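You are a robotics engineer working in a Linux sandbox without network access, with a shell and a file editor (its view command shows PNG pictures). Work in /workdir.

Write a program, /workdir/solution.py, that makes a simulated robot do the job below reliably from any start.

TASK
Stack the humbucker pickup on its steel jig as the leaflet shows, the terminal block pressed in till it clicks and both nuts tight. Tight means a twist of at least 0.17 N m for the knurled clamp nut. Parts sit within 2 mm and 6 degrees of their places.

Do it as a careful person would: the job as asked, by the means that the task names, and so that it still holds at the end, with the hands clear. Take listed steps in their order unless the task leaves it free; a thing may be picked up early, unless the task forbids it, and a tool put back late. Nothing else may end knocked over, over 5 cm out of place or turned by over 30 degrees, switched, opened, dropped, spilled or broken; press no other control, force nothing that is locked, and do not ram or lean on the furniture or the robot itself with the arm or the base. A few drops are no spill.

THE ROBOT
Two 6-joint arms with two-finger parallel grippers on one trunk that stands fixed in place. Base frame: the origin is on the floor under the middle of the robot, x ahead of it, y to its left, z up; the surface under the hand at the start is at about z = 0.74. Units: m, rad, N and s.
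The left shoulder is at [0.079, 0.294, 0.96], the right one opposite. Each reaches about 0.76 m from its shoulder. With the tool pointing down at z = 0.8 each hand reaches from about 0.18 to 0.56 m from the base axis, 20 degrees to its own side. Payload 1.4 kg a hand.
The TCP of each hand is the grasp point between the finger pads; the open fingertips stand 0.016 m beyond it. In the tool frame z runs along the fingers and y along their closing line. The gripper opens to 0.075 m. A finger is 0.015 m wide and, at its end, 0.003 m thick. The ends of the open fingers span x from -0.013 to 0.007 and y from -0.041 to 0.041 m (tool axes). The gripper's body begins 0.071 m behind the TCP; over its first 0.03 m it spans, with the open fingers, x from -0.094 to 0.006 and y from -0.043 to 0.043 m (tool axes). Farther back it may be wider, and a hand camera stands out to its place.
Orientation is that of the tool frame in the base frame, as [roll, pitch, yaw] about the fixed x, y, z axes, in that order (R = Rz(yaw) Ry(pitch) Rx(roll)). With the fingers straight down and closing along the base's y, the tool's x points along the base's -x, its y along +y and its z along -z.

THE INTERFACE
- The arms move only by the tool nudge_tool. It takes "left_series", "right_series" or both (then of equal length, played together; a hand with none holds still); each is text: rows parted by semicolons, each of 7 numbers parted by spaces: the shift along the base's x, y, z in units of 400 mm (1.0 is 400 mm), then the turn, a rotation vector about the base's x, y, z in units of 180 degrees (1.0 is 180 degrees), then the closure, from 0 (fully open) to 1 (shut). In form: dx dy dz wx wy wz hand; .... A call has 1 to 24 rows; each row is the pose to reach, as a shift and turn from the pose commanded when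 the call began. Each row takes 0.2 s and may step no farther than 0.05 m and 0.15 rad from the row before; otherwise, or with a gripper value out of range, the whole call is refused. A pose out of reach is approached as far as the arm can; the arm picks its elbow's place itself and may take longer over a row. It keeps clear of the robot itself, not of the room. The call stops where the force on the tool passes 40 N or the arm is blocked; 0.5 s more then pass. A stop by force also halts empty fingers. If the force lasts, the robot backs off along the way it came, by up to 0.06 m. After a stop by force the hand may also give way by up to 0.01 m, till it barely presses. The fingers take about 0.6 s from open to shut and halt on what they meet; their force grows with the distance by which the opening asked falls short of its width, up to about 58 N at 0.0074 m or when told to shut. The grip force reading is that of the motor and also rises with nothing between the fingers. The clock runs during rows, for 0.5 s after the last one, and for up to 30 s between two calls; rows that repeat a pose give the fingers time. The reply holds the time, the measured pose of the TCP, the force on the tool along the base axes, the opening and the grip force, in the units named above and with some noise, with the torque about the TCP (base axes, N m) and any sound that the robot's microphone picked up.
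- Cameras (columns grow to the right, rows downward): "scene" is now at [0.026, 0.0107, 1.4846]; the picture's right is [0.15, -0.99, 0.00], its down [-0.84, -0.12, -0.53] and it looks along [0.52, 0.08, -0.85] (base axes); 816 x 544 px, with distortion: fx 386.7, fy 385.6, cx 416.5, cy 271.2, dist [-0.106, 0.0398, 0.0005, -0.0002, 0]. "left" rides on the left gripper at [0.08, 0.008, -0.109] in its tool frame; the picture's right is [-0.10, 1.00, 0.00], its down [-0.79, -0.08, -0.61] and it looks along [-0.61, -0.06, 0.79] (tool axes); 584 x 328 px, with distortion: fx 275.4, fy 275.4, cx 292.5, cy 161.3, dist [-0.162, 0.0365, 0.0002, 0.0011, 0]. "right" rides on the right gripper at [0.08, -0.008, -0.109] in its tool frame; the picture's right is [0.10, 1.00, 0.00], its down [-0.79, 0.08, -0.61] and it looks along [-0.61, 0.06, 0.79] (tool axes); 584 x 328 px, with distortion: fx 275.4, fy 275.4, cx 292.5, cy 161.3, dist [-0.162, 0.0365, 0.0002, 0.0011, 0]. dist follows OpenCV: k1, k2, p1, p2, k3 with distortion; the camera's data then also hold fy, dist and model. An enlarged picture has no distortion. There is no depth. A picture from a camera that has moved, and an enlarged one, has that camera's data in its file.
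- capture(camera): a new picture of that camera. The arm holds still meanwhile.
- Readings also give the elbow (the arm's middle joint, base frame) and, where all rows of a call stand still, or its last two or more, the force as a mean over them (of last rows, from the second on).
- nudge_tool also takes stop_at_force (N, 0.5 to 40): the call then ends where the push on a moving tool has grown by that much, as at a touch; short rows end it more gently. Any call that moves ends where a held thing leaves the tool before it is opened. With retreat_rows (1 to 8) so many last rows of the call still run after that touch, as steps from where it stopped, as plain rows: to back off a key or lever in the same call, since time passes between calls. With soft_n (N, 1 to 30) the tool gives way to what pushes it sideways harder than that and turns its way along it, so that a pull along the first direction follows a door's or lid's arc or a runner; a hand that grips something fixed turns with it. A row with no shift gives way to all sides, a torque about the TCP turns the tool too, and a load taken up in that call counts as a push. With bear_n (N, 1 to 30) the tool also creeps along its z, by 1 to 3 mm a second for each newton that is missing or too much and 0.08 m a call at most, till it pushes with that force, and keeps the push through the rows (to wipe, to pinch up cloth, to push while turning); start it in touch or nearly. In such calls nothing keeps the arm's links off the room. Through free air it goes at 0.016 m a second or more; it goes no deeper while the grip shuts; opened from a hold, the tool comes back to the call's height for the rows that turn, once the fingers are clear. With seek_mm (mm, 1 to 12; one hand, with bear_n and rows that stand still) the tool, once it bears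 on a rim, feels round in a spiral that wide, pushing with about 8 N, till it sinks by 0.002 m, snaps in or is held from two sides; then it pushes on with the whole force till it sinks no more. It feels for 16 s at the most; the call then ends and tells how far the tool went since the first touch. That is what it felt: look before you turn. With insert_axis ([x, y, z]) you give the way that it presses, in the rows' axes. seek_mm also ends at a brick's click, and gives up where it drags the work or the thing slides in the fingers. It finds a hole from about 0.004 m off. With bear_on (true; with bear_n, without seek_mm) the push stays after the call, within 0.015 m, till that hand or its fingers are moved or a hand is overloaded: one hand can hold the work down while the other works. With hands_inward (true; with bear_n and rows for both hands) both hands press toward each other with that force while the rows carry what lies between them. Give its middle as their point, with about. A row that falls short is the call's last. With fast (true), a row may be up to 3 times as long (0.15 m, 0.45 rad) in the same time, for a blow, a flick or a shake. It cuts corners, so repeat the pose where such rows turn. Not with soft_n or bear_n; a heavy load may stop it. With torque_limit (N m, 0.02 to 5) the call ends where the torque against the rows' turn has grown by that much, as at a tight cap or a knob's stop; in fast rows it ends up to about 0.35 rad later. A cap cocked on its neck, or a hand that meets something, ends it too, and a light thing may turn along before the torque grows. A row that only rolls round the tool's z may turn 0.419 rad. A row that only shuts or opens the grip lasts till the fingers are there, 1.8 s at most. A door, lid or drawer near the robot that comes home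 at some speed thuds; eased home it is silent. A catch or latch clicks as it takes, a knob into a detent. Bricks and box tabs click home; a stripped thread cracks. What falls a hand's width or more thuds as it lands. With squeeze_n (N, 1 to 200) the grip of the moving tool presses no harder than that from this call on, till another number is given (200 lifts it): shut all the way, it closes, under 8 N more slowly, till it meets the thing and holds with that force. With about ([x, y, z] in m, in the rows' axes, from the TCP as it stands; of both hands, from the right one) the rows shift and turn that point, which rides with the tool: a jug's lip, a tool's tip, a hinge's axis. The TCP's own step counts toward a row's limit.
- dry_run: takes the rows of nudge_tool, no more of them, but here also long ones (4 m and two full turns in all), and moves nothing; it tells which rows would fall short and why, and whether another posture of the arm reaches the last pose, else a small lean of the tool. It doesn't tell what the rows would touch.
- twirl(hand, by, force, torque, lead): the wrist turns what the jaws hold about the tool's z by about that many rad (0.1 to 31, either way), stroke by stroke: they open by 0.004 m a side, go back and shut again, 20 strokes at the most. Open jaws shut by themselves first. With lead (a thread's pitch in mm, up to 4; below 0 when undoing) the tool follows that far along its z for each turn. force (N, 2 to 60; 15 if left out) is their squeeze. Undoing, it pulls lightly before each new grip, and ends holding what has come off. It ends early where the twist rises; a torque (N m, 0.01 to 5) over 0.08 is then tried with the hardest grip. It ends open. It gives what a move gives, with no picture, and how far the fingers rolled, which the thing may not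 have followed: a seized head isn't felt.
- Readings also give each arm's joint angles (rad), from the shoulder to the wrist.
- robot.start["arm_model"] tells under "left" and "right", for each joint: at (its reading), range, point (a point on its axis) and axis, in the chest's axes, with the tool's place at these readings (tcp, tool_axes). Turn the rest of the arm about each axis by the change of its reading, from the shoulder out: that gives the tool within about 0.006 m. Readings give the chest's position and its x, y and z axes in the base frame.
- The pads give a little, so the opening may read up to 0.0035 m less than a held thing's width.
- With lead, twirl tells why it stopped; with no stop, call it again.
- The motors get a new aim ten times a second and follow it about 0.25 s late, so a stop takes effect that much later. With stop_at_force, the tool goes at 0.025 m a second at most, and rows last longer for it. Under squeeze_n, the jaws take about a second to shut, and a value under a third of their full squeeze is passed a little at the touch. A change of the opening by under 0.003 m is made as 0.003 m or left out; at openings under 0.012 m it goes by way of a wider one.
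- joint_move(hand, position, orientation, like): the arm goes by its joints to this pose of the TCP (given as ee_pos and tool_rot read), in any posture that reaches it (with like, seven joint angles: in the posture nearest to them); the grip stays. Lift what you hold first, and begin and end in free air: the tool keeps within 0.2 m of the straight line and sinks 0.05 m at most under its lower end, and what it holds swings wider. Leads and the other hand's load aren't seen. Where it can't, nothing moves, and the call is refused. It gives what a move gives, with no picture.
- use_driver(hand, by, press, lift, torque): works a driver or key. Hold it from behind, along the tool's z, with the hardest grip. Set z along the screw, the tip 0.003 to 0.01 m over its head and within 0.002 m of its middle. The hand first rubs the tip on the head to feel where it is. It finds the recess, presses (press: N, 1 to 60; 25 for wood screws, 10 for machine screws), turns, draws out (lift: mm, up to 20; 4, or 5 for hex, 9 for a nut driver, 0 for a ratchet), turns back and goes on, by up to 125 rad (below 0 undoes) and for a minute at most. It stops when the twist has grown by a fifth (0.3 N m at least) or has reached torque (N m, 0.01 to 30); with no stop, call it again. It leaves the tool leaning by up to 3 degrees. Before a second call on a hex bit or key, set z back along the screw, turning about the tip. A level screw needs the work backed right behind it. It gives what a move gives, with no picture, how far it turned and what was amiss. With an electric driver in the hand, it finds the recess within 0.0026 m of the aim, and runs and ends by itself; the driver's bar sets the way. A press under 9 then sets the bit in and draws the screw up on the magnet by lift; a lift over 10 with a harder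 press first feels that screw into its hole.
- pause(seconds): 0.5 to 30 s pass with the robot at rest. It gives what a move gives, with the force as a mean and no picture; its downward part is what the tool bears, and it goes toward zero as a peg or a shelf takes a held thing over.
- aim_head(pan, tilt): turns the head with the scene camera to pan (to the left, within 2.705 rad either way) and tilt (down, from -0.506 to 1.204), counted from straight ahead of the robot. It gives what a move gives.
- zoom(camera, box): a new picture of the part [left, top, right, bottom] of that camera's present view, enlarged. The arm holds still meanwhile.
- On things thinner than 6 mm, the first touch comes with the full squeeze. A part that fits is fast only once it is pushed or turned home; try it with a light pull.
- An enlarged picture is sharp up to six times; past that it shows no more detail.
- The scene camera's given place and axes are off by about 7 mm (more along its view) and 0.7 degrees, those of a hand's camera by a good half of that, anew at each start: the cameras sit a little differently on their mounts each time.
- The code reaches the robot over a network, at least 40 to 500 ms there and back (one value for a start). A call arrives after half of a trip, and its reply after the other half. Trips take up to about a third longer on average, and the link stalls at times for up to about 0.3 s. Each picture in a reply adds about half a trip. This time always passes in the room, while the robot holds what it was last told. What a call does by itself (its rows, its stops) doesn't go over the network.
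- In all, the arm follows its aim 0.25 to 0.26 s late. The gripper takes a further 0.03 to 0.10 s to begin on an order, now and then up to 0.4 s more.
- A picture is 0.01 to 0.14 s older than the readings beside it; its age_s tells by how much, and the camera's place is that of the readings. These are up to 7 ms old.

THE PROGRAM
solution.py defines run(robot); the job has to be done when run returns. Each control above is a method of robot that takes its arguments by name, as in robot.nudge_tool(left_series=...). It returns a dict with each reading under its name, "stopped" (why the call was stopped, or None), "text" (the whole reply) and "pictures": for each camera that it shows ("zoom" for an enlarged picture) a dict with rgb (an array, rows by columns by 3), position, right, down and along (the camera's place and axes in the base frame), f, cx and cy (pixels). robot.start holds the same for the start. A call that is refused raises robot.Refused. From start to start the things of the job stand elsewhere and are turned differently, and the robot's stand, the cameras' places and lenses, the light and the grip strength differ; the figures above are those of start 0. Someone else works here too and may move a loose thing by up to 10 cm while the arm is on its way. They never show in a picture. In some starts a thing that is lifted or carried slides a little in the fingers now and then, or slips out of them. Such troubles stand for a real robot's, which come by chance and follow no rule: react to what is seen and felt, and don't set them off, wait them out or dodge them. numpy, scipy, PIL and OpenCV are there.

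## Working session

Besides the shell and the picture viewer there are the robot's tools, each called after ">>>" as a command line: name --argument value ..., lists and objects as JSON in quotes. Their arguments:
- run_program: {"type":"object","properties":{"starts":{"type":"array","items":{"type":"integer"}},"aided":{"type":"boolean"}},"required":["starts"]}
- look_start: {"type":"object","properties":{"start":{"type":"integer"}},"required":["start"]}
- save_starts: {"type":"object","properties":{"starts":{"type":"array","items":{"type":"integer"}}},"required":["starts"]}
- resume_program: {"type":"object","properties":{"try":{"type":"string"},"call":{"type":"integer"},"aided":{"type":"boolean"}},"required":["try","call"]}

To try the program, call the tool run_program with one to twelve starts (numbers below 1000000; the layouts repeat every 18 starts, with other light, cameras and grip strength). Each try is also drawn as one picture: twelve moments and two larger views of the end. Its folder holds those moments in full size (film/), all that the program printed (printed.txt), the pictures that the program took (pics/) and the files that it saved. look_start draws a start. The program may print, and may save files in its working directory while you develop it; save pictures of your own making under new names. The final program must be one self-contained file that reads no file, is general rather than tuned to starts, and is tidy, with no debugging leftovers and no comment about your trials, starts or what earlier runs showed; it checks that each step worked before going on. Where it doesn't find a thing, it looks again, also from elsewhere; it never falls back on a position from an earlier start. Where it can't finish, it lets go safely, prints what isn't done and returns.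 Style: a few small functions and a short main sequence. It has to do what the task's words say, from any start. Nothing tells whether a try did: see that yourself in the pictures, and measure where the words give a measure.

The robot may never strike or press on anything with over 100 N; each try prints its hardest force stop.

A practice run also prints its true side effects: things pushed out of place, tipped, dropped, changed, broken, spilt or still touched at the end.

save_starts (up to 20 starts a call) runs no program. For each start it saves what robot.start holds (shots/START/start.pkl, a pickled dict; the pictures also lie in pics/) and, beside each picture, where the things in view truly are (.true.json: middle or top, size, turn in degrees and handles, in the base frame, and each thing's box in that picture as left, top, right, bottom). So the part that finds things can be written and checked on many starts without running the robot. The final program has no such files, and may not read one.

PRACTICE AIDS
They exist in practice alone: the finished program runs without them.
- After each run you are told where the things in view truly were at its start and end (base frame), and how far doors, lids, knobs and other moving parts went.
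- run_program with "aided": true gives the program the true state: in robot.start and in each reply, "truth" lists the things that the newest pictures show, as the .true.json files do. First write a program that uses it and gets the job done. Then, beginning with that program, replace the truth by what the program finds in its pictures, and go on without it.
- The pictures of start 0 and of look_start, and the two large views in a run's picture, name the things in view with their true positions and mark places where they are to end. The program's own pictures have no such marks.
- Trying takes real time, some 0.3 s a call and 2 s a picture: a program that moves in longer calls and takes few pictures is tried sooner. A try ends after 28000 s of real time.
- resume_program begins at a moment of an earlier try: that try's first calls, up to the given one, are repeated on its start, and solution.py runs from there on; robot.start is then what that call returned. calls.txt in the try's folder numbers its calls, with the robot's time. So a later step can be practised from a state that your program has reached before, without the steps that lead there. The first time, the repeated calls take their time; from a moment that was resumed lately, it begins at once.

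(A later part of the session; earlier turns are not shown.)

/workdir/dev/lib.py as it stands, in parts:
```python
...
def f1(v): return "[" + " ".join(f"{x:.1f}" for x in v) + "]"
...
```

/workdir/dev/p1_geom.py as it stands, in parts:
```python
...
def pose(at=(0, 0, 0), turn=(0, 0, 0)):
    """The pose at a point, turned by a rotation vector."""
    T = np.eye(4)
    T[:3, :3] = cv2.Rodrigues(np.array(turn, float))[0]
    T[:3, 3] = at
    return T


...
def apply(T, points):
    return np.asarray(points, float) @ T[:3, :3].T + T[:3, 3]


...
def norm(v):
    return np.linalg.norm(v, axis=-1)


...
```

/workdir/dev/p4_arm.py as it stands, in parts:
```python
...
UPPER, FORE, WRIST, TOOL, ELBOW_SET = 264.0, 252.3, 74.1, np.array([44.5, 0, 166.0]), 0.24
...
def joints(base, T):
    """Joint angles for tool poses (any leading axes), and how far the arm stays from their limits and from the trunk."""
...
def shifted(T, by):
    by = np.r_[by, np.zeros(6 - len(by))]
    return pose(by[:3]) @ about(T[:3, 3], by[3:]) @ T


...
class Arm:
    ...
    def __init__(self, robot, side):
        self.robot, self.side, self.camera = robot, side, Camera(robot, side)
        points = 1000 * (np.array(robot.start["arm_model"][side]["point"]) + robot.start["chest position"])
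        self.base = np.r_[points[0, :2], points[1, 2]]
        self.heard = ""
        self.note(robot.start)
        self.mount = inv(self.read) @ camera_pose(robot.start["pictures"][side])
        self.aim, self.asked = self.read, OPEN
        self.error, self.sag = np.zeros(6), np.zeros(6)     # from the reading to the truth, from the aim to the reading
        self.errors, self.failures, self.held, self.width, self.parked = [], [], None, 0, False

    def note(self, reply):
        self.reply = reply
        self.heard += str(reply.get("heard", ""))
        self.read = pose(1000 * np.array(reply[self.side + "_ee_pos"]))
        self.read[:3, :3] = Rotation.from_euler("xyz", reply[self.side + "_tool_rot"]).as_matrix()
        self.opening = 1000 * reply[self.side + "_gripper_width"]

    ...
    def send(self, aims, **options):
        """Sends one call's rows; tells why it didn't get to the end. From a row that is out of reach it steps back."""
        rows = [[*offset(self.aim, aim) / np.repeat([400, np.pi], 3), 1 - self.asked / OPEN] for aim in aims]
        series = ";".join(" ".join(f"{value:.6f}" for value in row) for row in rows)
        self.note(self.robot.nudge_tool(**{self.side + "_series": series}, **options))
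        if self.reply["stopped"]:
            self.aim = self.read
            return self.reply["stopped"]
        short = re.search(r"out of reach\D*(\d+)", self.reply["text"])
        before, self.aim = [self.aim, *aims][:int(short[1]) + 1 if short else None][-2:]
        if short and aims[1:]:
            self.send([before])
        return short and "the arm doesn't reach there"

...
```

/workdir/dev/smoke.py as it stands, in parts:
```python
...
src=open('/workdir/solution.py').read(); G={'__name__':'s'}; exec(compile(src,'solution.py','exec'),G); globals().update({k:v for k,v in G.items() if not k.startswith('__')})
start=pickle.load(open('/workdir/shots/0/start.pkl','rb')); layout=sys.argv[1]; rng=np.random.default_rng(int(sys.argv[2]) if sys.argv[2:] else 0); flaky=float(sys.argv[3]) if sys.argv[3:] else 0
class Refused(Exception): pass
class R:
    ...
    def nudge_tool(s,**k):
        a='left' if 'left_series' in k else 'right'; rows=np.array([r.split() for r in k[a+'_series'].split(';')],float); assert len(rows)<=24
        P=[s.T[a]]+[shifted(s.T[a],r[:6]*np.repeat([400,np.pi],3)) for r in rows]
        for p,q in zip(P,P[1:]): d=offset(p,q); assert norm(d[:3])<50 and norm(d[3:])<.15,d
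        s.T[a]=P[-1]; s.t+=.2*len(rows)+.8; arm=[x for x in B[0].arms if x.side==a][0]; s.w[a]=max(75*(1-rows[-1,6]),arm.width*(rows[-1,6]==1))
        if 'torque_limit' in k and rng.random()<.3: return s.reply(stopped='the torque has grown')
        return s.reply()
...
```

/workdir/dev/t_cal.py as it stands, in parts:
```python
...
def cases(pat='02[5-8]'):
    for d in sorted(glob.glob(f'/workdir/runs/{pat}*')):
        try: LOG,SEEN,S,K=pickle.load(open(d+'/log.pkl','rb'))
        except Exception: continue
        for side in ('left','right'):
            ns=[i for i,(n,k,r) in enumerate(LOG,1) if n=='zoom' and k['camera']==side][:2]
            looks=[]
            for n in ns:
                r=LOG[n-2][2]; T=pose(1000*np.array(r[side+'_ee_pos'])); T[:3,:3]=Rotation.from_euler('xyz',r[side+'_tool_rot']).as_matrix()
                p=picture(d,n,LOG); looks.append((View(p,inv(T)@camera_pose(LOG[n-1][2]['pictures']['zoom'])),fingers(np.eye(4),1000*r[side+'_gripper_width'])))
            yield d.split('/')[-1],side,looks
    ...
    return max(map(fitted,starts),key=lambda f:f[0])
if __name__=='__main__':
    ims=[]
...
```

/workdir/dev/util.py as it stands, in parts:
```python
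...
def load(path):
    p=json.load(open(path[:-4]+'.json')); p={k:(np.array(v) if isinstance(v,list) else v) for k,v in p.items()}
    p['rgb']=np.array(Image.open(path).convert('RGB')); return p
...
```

```bash
cd /workdir/dev; export OMP_NUM_THREADS=1 OPENBLAS_NUM_THREADS=1; cat > t_short.py <<'E'
from lib import *
import glob,re
def read(r,s):
    T=pose(1000*np.array(r[s+'_ee_pos'])); T[:3,:3]=Rotation.from_euler('xyz',r[s+'_tool_rot']).as_matrix(); return T
BASE={'left':np.array([59.,294,960]),'right':np.array([59.,-294,960])}
def track(d):
    LOG=pickle.load(open(d+'/log.pkl','rb'))[0]; aim={s:read(LOG[0][2],s) for s in BASE}
    for n,(name,k,r) in enumerate(LOG,1):
        if name!='nudge_tool': continue
        s='left' if 'left_series' in k else 'right'
        rows=[shifted(aim[s],np.array(x.split(),float)[:6]*np.repeat([400,np.pi],3)) for x in k[s+'_series'].split(';')]
        m=re.search(r"out of reach\D*(\d+) \(row \d+: ([^)]*\)?[^)]*)\)",r['text'])
        if r['stopped']: aim[s]=read(r,s); yield n,s,rows,None,r; continue
        if m: rows=rows[:int(m[1])]
        aim[s]=rows[-1]; yield n,s,rows,m and m[2],r
if __name__=='__main__':
    import pickle as pk
    st=pk.load(open(glob.glob('/workdir/shots/0/start.pkl')[0],'rb'))
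    for s in BASE:
        p=1000*(np.array(st['arm_model'][s]['point'])+st['chest position']); BASE[s]=np.r_[p[0,:2],p[1,2]]
    print(BASE)
    ok=[]
    for d in sorted(glob.glob('/workdir/runs/02[89]*')):
        for n,s,rows,why,r in track(d):
            if why:
                T=rows[-1]; q,m=joints(BASE[s],T); w=T[:3,3]-T[:3,:3]@TOOL
                print(d[-2:],n,s[0],'T',f1(T[:3,3]),'q',np.round(q,2).tolist(),'m %.3f'%m,'cam',f1(apply(T,[80,0,-109])[:2]),'back %.0f'%norm(apply(T,[-44,0,-110])[:2]),'wrist %.0f'%norm(w[:2]),why[:22],why[-24:])
                rows=rows[:-1]
            if not r['stopped']: ok+=[(s,T) for T in rows]
    pk.dump(ok,open('/tmp/ok.pkl','wb'))
    A=np.array([[norm(apply(T,[-44,0,-110])[:2]),norm((T[:3,3]-T[:3,:3]@TOOL)[:2]),apply(T,[80,0,-109])[0],*joints(BASE[s],T)[0]] for s,T in ok if T[0,3]>250])
    np.set_printoptions(precision=2); print(np.percentile(A,[0,.05,.3,99.7,99.95,100],axis=0))
E
python t_short.py
```

```text
{'left': array([ 60.1, 300. , 960. ]), 'right': array([  60.1, -300. ,  960. ])}
29 144 l T [468.4 300.9 848.8] q [-0.2, 0.97, 1.06, 1.54, -0.25, 1.74] m -0.000 cam [539.8 336.8] back 536 wrist 546 joint 4 at its end (1  by 0.009 m and 0.035 rad
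29 231 l T [628.7 410.7 855.4] q [0.09, 1.2, 0.5, 0.99, -0.44, -0.24] m 0.011 cam [525.9 337.4] back 729 wrist 699 the arm can't take tha t by 0.007 m and 0.0 rad
32 109 l T [291.0 202.8 705.3] q [-0.58, 0.53, 2.64, -0.37, -0.37, -0.37] m -0.112 cam [170.3 202.1] back 333 wrist 308 the arm would meet the by 0.004 m and 0.017 rad
32 155 l T [297.3 199.8 722.8] q [-0.57, 0.45, 2.74, -0.53, -0.35, -0.3] m -0.109 cam [171.4 210.0] back 330 wrist 304 the arm would meet the by 0.007 m and 0.017 rad
32 209 l T [300.9 198.4 736.0] q [-0.56, 0.39, 2.81, -0.64, -0.34, -0.3] m -0.108 cam [171.7 211.4] back 328 wrist 301 the arm would meet the by 0.004 m and 0.017 rad
32 263 l T [297.3 198.6 737.2] q [-0.58, 0.38, 2.83, -0.65, -0.35, -0.31] m -0.118 cam [167.7 211.2] back 325 wrist 297 the arm would meet the by 0.005 m and 0.017 rad
32 675 l T [321.6 180.6 805.7] q [-0.68, 0.08, 2.86, -0.57, -0.56, -0.52] m -0.071 cam [186.7 171.2] back 315 wrist 278 the arm would meet the t by 0.004 m and 0.0 rad
32 678 l T [316.7 184.7 798.0] q [-0.67, 0.11, 2.88, -0.6, -0.56, -0.51] m -0.083 cam [181.9 175.4] back 315 wrist 278 the arm would meet the by 0.008 m and 0.017 rad
32 681 l T [312.4 188.0 799.0] q [-0.67, 0.08, 2.88, -0.54, -0.55, -0.52] m -0.093 cam [177.7 178.5] back 314 wrist 278 the arm would meet the by 0.007 m and 0.017 rad
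32 684 l T [309.1 192.2 802.3] q [-0.66, 0.03, 2.88, -0.5, -0.55, -0.52] m -0.101 cam [174.6 182.0] back 314 wrist 279 the arm would meet the by 0.005 m and 0.017 rad
32 686 l T [306.7 193.1 816.3] q [-0.66, -0.07, 2.86, -0.36, -0.55, -0.52] m -0.107 cam [172.3 183.1] back 314 wrist 279 the arm would meet the by 0.013 m and 0.017 rad
[[252.68 223.41 137.95  -1.08  -0.18   0.38  -1.12  -1.03  -2.04]
 [259.18 237.23 172.94  -1.06  -0.06   0.43  -1.02  -1.02  -2.01]
 [272.15 245.68 186.95  -0.94   0.01   0.64  -0.9   -0.87  -1.96]
 [728.09 711.91 620.57   1.02   1.28   2.83   1.42   0.93   1.93]
 [822.72 803.08 654.57   1.1    1.39   2.9    1.53   1.02   1.96]
 [825.92 806.05 656.26   1.11   1.49   2.9    1.54   1.05   1.97]]
```

```bash
cd /workdir/dev; export OMP_NUM_THREADS=1 OPENBLAS_NUM_THREADS=1; for f in ../runs/02[789]*/said.txt; do echo -n "$(echo $f | cut -c18-19):"; grep -A1 "snap" $f | grep -o "press [0-9]*" | head -1 | tr '\n' ' '; done; echo; awk '$1>=470 && $1<=508' ../runs/029_start24/said.txt | grep -vE "checkpoint" | cut -c1-140; echo; awk '$1>=562 && $1<=760' ../runs/029_start29/said.txt | grep -vE "checkpoint|pick |close " | cut -c1-140
```

```text
26:press 19 28:press 19 35:press 11 39:press 19 52:press 15 53:press 15 57:press 15 66:press 19 19:press 15 24:press 23 29:press 19 32:press 23 38:press 15 44:press 23 46:press 19 84:press 15 
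472  pick 0.92 0.91 tint 1.00  part [-0.0 0.0 0.0][-0.0 0.0 -0.0] err [-2.2 7.5 -2.6][0.1 -0.6 1.0] miss [-0.4 2.6 23.4][0.0 -0.6 0.3]
474  touched 2.5
476  pick 0.00 0.72 tint 1.00  part [-0.2 0.2 0.1][-0.0 -0.0 0.0] err [-5.7 8.1 0.6][0.1 -0.6 1.0] miss [-6.7 4.2 -3.0][0.6 0.9 0.1]
478  pick 0.00 0.68 tint 1.00  part [-0.2 0.1 0.0][-0.0 -0.0 -0.0] err [-3.8 10.5 1.3][0.1 -0.6 1.0] miss [0.7 2.2 -0.6][0.2 0.3 -0.1]
479  closed 12.7 of 14 force 57.0 moved [2.1 2.9 0.4][0.1 0.2 0.0]
483  wide 0.85 0.84 stack [-0.1 0.0 0.0][0.0 -0.0 0.2] err [-0.1 7.1 0.4][-0.2 -0.5 1.4] miss [-0.1 2.5 46.2][-0.2 -0.1 0.2]
483   hold 0.93 [-0.5 0.1 -0.7][2.0 0.5 -0.0] tries (0.0, 0, 1)
485   close 0.71 hold 0.74 [0.1 0.1 -0.2][0.0 0.1 0.0] err [-0.2 7.7 -1.1][-0.2 -0.5 1.4]
485  hover miss [-0.6 0.5 2.0][0.1 0.3 -0.2]
488   close 0.70 hold 0.44 [-0.0 -0.3 0.8][-0.3 0.0 0.0] err [-0.8 7.1 0.3][-0.1 -0.5 1.4]
488  stir 3 miss [-2.2 3.6 -2.3][0.6 0.6 0.2]
490   close 0.82 hold 0.36 [0.0 -0.0 0.1][-0.0 -0.3 -0.0] err [-0.0 7.1 0.5][-0.1 -0.5 1.4]
490  stir 4 miss [3.4 -1.3 -2.5][0.2 0.0 0.3]
491  lower to 24.6 miss [4.4 -0.3 27.7][0.0 0.0 0.2]
492  lower to 24.6 miss [4.8 -1.5 27.8][-0.4 0.1 -0.1]
493  lower to 24.6 miss [6.5 -0.6 27.7][-0.4 -0.8 0.1]
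494  lower to 24.6 miss [5.2 -0.9 27.8][-0.5 -0.1 0.3]
499  placed 0.38 tint 1.00 off [0.4 -0.2 24.0][-0.0 0.0 0.0]
503  placed 0.32 tint 0.85 off [0.2 0.0 22.0][0.2 -0.0 -0.0]
507  placed 0.34 tint 0.87 off [0.8 0.2 24.0][-0.0 0.2 -0.0]
507 TROUBLE 15: it is not to be seen in its place

565  placed 0.97 tint 0.92 off [0.1 0.5 0.3][0.2 -0.4 -0.0]
565 15 sleeve  at [637.6 53.1 761.0] left cost 18 tilt 45 skew 0 rest False
571  closed 12.3 of 14 force 50.9 moved [-0.9 2.8 -2.2][-0.1 -0.9 0.3]
575  wide 0.84 0.70 stack [-0.1 0.0 0.0][0.0 -0.0 0.2] err [-9.1 -2.2 9.7][-1.4 -5.4 0.9] miss [-1.8 2.7 46.6][-1.0 -0.9 0.3]
575   hold 0.90 [-0.1 -0.0 1.3][5.9 1.2 0.0] tries (0.0, 0, 1)
577  hover miss [-0.3 -0.5 1.8][-0.3 -0.1 0.1]
580  stir 3 miss [-3.3 2.3 -2.4][0.4 0.7 0.2]
581  lower to 25.1 miss [-3.0 2.6 27.1][-0.1 -0.3 0.2]
582  lower to 25.1 miss [-2.5 1.7 27.4][-0.5 -0.4 -0.1]
583  lower to 25.1 miss [-2.6 2.8 26.7][-0.4 -1.2 -0.0]
584  lower to 25.1 miss [-2.8 4.6 26.6][-0.2 -0.6 0.4]
591  placed 0.22 tint 0.33 off [-0.1 0.1 4.0][-0.0 0.2 0.0]
594  placed 0.30 tint 0.18 off [-0.2 0.5 5.0][-0.0 -0.2 0.0]
598  placed 0.22 tint 0.41 off [0.2 0.1 2.0][-0.0 -0.1 -0.0]
598 TROUBLE 15: it is not to be seen in its place
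607 stack 0.71
607 survey nu0.89 nu0.84 sl0.28
615  examine sleeve 0.28 [426.5 70.2 771.9] up [0.0 -1.0 -0.0]: 0.40 [428.1 71.5 771.2] up [-0.0 -1.0 0.0]
615 survey nu0.89 nu0.84 sl0.27
623  examine sleeve 0.27 [429.7 203.8 771.9] up [0.4 -0.9 -0.0]: 0.33 [427.6 206.2 771.1] up [0.0 -1.0 -0.0]
623 survey nu0.89 nu0.84
634 survey nu0.89 nu0.84 sl0.53
634 15 sleeve  at [454.7 87.4 777.3] left cost 27 tilt 44 skew 50 rest [301.5 150.7 740.0]
640 TROUBLE 15: it is not where it was
652 stack 0.73
652 survey nu0.90 nu0.86
661 survey nu0.90 nu0.86 sl0.54
671  examine sleeve 0.54 [454.4 87.4 777.3] up [0.8 0.6 0.2]: 0.81 [454.6 87.1 777.3] up [0.8 0.6 0.2]
671 15 sleeve  at [454.6 87.1 777.3] left cost 28 tilt 20 skew 35 rest [341.5 50.9 747.0]
676  touched 5.0
679  closed 18.2 of 14 force 51.2 moved [8.8 -5.1 0.3][-0.4 -2.0 -1.1]
679 TROUBLE 15: it is not in the grip as it should be
690 stack 0.74
690 survey nu0.90 nu0.85
699 survey nu0.90 nu0.85 sl0.31
709  examine sleeve 0.31 [455.9 89.6 782.5] up [0.9 0.4 0.0]: 0.94 [461.2 87.8 778.2] up [0.3 1.0 -0.0]
709 15 sleeve  at [461.2 87.8 778.2] left cost 23 tilt 5 skew 20 rest [341.4 50.8 747.0]
713  touched 0.7
716  closed 18.2 of 14 force 51.0 moved [-0.9 -1.8 6.9][-1.6 -0.0 0.2]
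716 TROUBLE 15: it is not in the grip as it should be
727 stack 0.80
727 survey nu0.90 nu0.85
736 survey nu0.90 nu0.85 sl0.82
746  examine sleeve 0.82 [453.3 88.5 775.9] up [-0.0 -1.0 0.0]: 0.94 [453.4 88.4 775.1] up [-0.0 -1.0 -0.0]
746 15 sleeve  at [453.4 88.4 775.1] left cost 19 tilt 15 skew 0 rest [341.4 50.9 747.0]
750  touched -1.8
759  closed 11.9 of 14 force 50.6 moved [2.3 -0.5 -0.2][-0.3 -0.3 -0.8]
```

```bash
cd /workdir; ls; ls dev; wc -l dev/p*.py
```

```text
dev
pics
runs
shots
solution.py
start0
build.py
bundle.py
calls.py
close.pkl
d007.pkl
dbg.py
ed.py
exp_base.py
lib.py
m20.py
meas.py
meas10.py
meas2.py
meas3.py
meas4.py
meas5.py
meas6.py
meas7.py
meas8.py
meas9.py
old10
old6
old7
old8
old9
p1_geom.py
p2_parts.py
p3_vision.py
p4_arm.py
p5_plan.py
p6_find.py
p7_hand.py
p8_nut.py
p9_job.py
show.py
smoke.py
t_b2.py
t_bias.py
t_blk.py
t_body.py
t_body2.py
t_body3.py
t_body4.py
t_cal.py
t_cal2.py
t_cnt.py
t_depth.py
t_ex.py
t_find.py
t_h.py
t_k.py
t_m.py
t_n.py
t_plan.py
t_rest.py
t_short.py
t_tilt.py
t_touch.py
t_w.py
util.py
w0.pkl
w0b.pkl
w0c.pkl
worlds
x1.py
x2.py
x3.py
x4.py
x5.py
x6.py
  150 dev/p1_geom.py
   56 dev/p2_parts.py
  151 dev/p3_vision.py
  265 dev/p4_arm.py
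  172 dev/p5_plan.py
  316 dev/p6_find.py
  379 dev/p7_hand.py
   78 dev/p8_nut.py
  247 dev/p9_job.py
 1814 total
```

```bash
cd /workdir/dev; cat p4_arm.py
```

```text
# ---------------------------------------------------------------- the arms

UPPER, FORE, WRIST, TOOL, ELBOW_SET = 264.0, 252.3, 74.1, np.array([44.5, 0, 166.0]), 0.24
LOW = np.array([-2.0, -1.53, ELBOW_SET + np.arccos(0.99), -1.535, -1.535, -2.06])
HIGH = np.array([2.0, 2.05, 2.9, 1.535, 1.535, 2.06])
INWARD = 1.12                        # swung farther inward, the elbow meets the trunk
STIFFNESS = np.array([80, 80, 80, 10, 10, 10])      # of the joints, in N m for each rad
OPEN, SAFE = 75.0, 820.0


def joints(base, T):
    """Joint angles for tool poses (any leading axes), and how far the arm stays from their limits and from the trunk."""
    R = T[..., :3, :3]
    wrist = T[..., :3, 3] - R @ TOOL - base
    swing = np.arctan2(wrist[..., 1], wrist[..., 0])
    c, s = np.cos(swing)[..., None], np.sin(swing)[..., None]
    out, across = c * R[..., 0, :] + s * R[..., 1, :], c * R[..., 1, :] - s * R[..., 0, :]
    pitch = np.arctan2(out[..., 2], R[..., 2, 2]) % (2 * np.pi)
    r, z = norm(wrist[..., :2]) - 20 - WRIST * np.sin(pitch), wrist[..., 2] - WRIST * np.cos(pitch)
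    stretch = (r * r + z * z - UPPER ** 2 - FORE ** 2) / (2 * UPPER * FORE)
    bend = np.arccos(stretch.clip(-1, 0.99))
    shoulder = np.arctan2(r, z) - np.arctan2(FORE * np.sin(bend), UPPER + FORE * np.cos(bend))
    q = np.stack([swing, shoulder, bend + ELBOW_SET, pitch - shoulder - bend - ELBOW_SET,
                  -np.arcsin(across[..., 2].clip(-1, 1)), np.arctan2(across[..., 0], across[..., 1])], -1)
    margin = np.minimum(np.minimum(q - LOW, HIGH - q).min(-1), INWARD + np.sign(base[1]) * swing)
    room = np.minimum(T[..., 0, :] @ [80, 0, -109, 1] - 215, norm(T[..., :2, :] @ [-44, 0, -110, 1]) - 235)
    return q, np.minimum(np.minimum(margin, room / 400), 0.43 * (0.99 - stretch))


def tool_pose(base, q):
    T = pose(base, q[0] * Z) @ pose(20 * X, q[1] * Y) @ pose(UPPER * Z, (q[2] - ELBOW_SET) * Y)
    return T @ pose(FORE * Z, (q[3] + ELBOW_SET) * Y) @ pose(WRIST * Z, q[4] * X) @ pose(turn=q[5] * Z) @ pose(TOOL)


def rates(base, q):
    """How the tool's pose changes with each joint, a row for each."""
    return np.array([offset(tool_pose(base, q), tool_pose(base, q + d)) for d in np.eye(6) * 1e-3]) * 1e3


def offset(a, b):
    """The shift and the turn, in the base's axes, that lead from one pose to another."""
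    return np.r_[b[:3, 3] - a[:3, 3], turn_of(b @ inv(a))]


def shifted(T, by):
    by = np.r_[by, np.zeros(6 - len(by))]
    return pose(by[:3]) @ about(T[:3, 3], by[3:]) @ T


class Camera:
    def __init__(self, robot, name):
        self.robot, self.name, self.white, picture = robot, name, 215, robot.start["pictures"][name]
        self.size = np.array(picture["rgb"].shape[1::-1])
        self.lens = np.array([[picture["f"], 0, picture["cx"]], [0, picture.get("fy", picture["f"]), picture["cy"]], [0, 0, 1]])
        self.dist = np.array(picture.get("dist", np.zeros(5)), float)

    def zoom(self, T, points):
        """A picture, as much enlarged as still shows these points, of the camera at pose T."""
        seen = apply(inv(T), points)
        seen[:, 2] = np.maximum(seen[:, 2], norm(seen[:, :2]) / 1.6)
        pixels = cv2.projectPoints(seen, np.zeros(3), np.zeros(3), self.lens, self.dist)[0][:, 0].clip(0, self.size)
        half = self.size / 2 * np.clip((np.ptp(pixels, axis=0) / self.size).max(), 1 / 6, 1)
        middle = np.clip((pixels.min(0) + pixels.max(0)) / 2, half, self.size - half)
        box = np.r_[middle - half, middle + half].round().astype(int).tolist()
        return View(self.robot.zoom(camera=self.name, box=box)["pictures"]["zoom"], T, self.white)


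def eased(length):
    """Shares of a way that is so many full rows long, slow at both ends."""
    n = int(np.ceil(1.6 * length)) + 1
    return (1 - np.cos(np.pi * np.arange(1, n + 1) / n)) / 2


def rows_for(step, mm=45):
    return max(norm(step[:3]) / mm, norm(step[3:]) / 0.135)


def glide(a, b, mm=45):
    step = offset(a, b)
    return [shifted(a, step * share) for share in eased(rows_for(step, mm))]


class Arm:
    """An arm with its hand and camera. Its poses are true ones: the readings, set right by what the camera has seen."""

    def __init__(self, robot, side):
        self.robot, self.side, self.camera = robot, side, Camera(robot, side)
        points = 1000 * (np.array(robot.start["arm_model"][side]["point"]) + robot.start["chest position"])
        self.base = np.r_[points[0, :2], points[1, 2]]
        self.heard = ""
        self.note(robot.start)
        self.mount = inv(self.read) @ camera_pose(robot.start["pictures"][side])
        self.aim, self.asked = self.read, OPEN
        self.error, self.sag = np.zeros(6), np.zeros(6)     # from the reading to the truth, from the aim to the reading
        self.errors, self.failures, self.held, self.width, self.parked = [], [], None, 0, False

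    def note(self, reply):
        self.reply = reply
        self.heard += str(reply.get("heard", ""))
        self.read = pose(1000 * np.array(reply[self.side + "_ee_pos"]))
        self.read[:3, :3] = Rotation.from_euler("xyz", reply[self.side + "_tool_rot"]).as_matrix()
        self.opening = 1000 * reply[self.side + "_gripper_width"]

    @property
    def tool(self):
        return shifted(self.read, self.error)

    def margin(self, T):
        """How far the joints, as the motors count them, stay from their limits at these true poses."""
        error = self.errors[-1][-1] if self.errors else self.error
        read = pose(turn=-error[3:]) @ T
        read[..., :3, 3] = T[..., :3, 3] - error[:3]
        return joints(self.base, read)[1]

    def aim_for(self, T):
        return shifted(T, -self.error - self.sag)

    def reachable(self, T):
        """The pose itself, or the nearest one that the joints allow."""
        q, margin = joints(self.base, T)
        return T if margin > -1e-4 else tool_pose(self.base, q.clip(LOW, HIGH))

    def send(self, aims, **options):
        """Sends one call's rows; tells why it didn't get to the end. From a row that is out of reach it steps back."""
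        rows = [[*offset(self.aim, aim) / np.repeat([400, np.pi], 3), 1 - self.asked / OPEN] for aim in aims]
        series = ";".join(" ".join(f"{value:.6f}" for value in row) for row in rows)
        self.note(self.robot.nudge_tool(**{self.side + "_series": series}, **options))
        if self.reply["stopped"]:
            self.aim = self.read
            return self.reply["stopped"]
        short = re.search(r"out of reach\D*(\d+)", self.reply["text"])
        before, self.aim = [self.aim, *aims][:int(short[1]) + 1 if short else None][-2:]
        if short and aims[1:]:
            self.send([before])
        return short and "the arm doesn't reach there"

    def play(self, aims, **options):
        """Sends the hand through these aims; tells whether it got to the end or, under a torque limit, was stopped."""
        aims = [self.reachable(aim) for aim in aims]
        steps = [(a, offset(a, b)) for a, b in zip([self.aim, *aims], aims)]
        aims = [shifted(a, step * share) for a, step in steps for share in np.linspace(0, 1, 2 + int(rows_for(step) / 1.05))[1:]]
        for first in range(0, len(aims), 24):
            if reason := self.send(aims[first:first + 24], **options):
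                if "torque_limit" in options:
                    return False
                raise Trouble(reason)
        return True

    def shaken(self, aim, rows=10, size=0.012):
        """Aims that shake the joints out of their friction, less and less, round this aim."""
        q = joints(self.base, aim)[0]
        back = inv(tool_pose(self.base, q)) @ aim
        return [tool_pose(self.base, q + (-1) ** i * a * np.array([0.5, 1.7, -1.3, 1.1, -0.9, 1])) @ back
                for i, a in enumerate(np.r_[np.linspace(size, size / 4, rows - 1), 0])]

    def go(self, T, before=(), mm=30):
        """Goes straight to a pose, after the aims before, and comes to rest there free of friction."""
        aim = self.aim_for(T)
        self.play([*before, *glide(before[-1] if before else self.aim, aim, mm), *self.shaken(aim)])
        short = offset(self.aim, self.read) - self.sag
        if norm(short[:3]) > 30:
            raise Trouble("something is in the hand's way")
        self.sag += 0.5 * short / max(1, norm(short[:3]) / 8)

    def pressing(self, T, force):
        """The aim that bends the soft joints so that the tool, held up at pose T, presses straight down with this force."""
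        aim = self.aim_for(T)
        q = joints(self.base, aim)[0]
        bent = (q - force * rates(self.base, q)[:, 2] / 1000 / STIFFNESS).clip(LOW, HIGH)
        return tool_pose(self.base, bent) @ inv(tool_pose(self.base, q)) @ aim

    def grip(self, opening, **options):
        self.asked = float(np.clip(opening, 0, OPEN))
        self.play([self.aim], **options)

    def own(self):
        """The fingers and what they hold, as bodies."""
        return fingers(self.tool, self.opening) + ([self.held.at(self.tool @ self.held.T)] if self.held else [])

    def above(self, T):
        """The pose over T at which the hand and its load pass over everything."""
        points = np.vstack([Ground.hand[:, :3]] + ([apply(self.held.T, self.held.shape.corners)] if self.held else []))
        for _ in range(3):
            T = self.reachable(pose(max(0, SAFE - apply(T, points)[:, 2].min()) * Z) @ T)
        return T

    def causes(self, T):
        """The joint angles at a pose, and how offsets of the joints and of the table would show there."""
        q = joints(self.base, T)[0]
        return q, np.hstack([0.03 * rates(self.base, q).T, np.diag([8, 8, 8, 0.01, 0.01, 0.01])])

    def likely_error(self, T):
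        """The error to be expected at a pose, from those seen so far, the near and late ones counting most."""
        q, here = self.causes(T)
        rows, seen = [np.eye(12)], [np.zeros(12)]
        for age, (at, there, error) in enumerate(self.errors[::-1]):
            noise = np.repeat([0.7, 0.005], 3) * (1 + norm(q - at) / 0.2 + age / 10)
            rows.append(there / noise[:, None])
            seen.append(error / noise)
        return here @ np.linalg.lstsq(np.vstack(rows), np.concatenate(seen), rcond=None)[0]

    def travel(self, T):
        """Goes up, across by the joints, and down to a pose."""
        up = self.aim_for(self.above(self.tool))
        self.error = self.likely_error(T)
        a, b = joints(self.base, np.array([up, self.aim_for(self.above(T))]))[0]
        way = [tool_pose(self.base, a + (b - a) * share) for share in np.linspace(0, 1, 11)]
        length = 10 * max(rows_for(offset(p, q), 42) for p, q in zip(way, way[1:]))
        across = [self.above(tool_pose(self.base, a + (b - a) * share)) for share in eased(length)]
        self.go(T, glide(self.aim, up, 30) + across)
        self.parked = False

    def park(self):
        if not self.parked:
            side = np.sign(self.base[1])
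            self.travel(pose([170, 500 * side, 1000], side * Z) @ pose(turn=np.pi * Y))
            self.parked = True

    def calibrate(self):
        """Finds the camera's true place on the hand from how it sees the fingers."""
        looks = []
        for opening in (OPEN, 35):
            self.grip(opening)
            view = self.camera.zoom(self.mount, [[6, side * (opening / 2 + 12), z] for side in TWO for z in (26, -20)])
            looks.append((view, fingers(np.eye(4), self.opening)))

        def fitted(motion):
            shares = []
            for (view, bodies), spread, search in zip([looks[0], looks[0], *looks], (3, 3, 3, 0.15), (3, 0, 0, 0)):
                step, share = fit([view], [b.at(motion @ b.T) for b in bodies], [], np.eye(4), [spread] * 3 + [0.002] * 3, search)
                motion, shares = step @ motion, shares + [share]
            return sum(shares[-2:]), motion

        across = range(-8, 9, 4)
        starts = [pose(self.mount[:3, :3] @ [right, down, along]) for right in across for down in across for along in range(-15, 16, 5)]
        self.mount = inv(max(map(fitted, starts), key=lambda found: found[0])[1]) @ self.mount

    def view(self, points):
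        return self.camera.zoom(self.tool @ self.mount, points)

    def correct(self, view, motion):
        """Takes in that the scene showed itself moved in this view."""
        self.error = offset(self.read, inv(motion) @ self.tool)
        view.T = self.tool @ self.mount

    def look(self, points, scene):
        """A picture round these points, with the hand's true pose found from the known bodies in it."""
        view, tool, own = self.view(points), self.tool, self.own()
        if len(outline(view, scene, own)[0]) < 100:     # too little is in sight to go by
            view.share = 0.5
            return view
        motion, view.share = fit([view], scene, own, tool, [3] * 3 + [0.015] * 3, 5)
        starts = [(about(tool[:3, 3], roll * DEG * view.T[:3, 2]), 22) for roll in (0, -2, 2, -4, 4, -6, 6)]
        starts += [(pose(view.T[:3, :3] @ shift), 5) for shift in ring(11, 0, n=8)]
        for start, reach in starts if view.share < 0.7 or not self.errors else starts[:1]:
            for search in (reach, 3):
                step, share = fit([view], [b.at(start @ b.T) for b in scene], own, tool, [6] * 3 + [0.05] * 3, search, (9, 6, 4, 3))
                start = step @ start
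            if share > view.share + 0.03:
                motion, view.share = start, share
        if view.share > 0.45:
            self.correct(view, motion)
            self.errors.append((*self.causes(self.tool), self.error))
        return view
```

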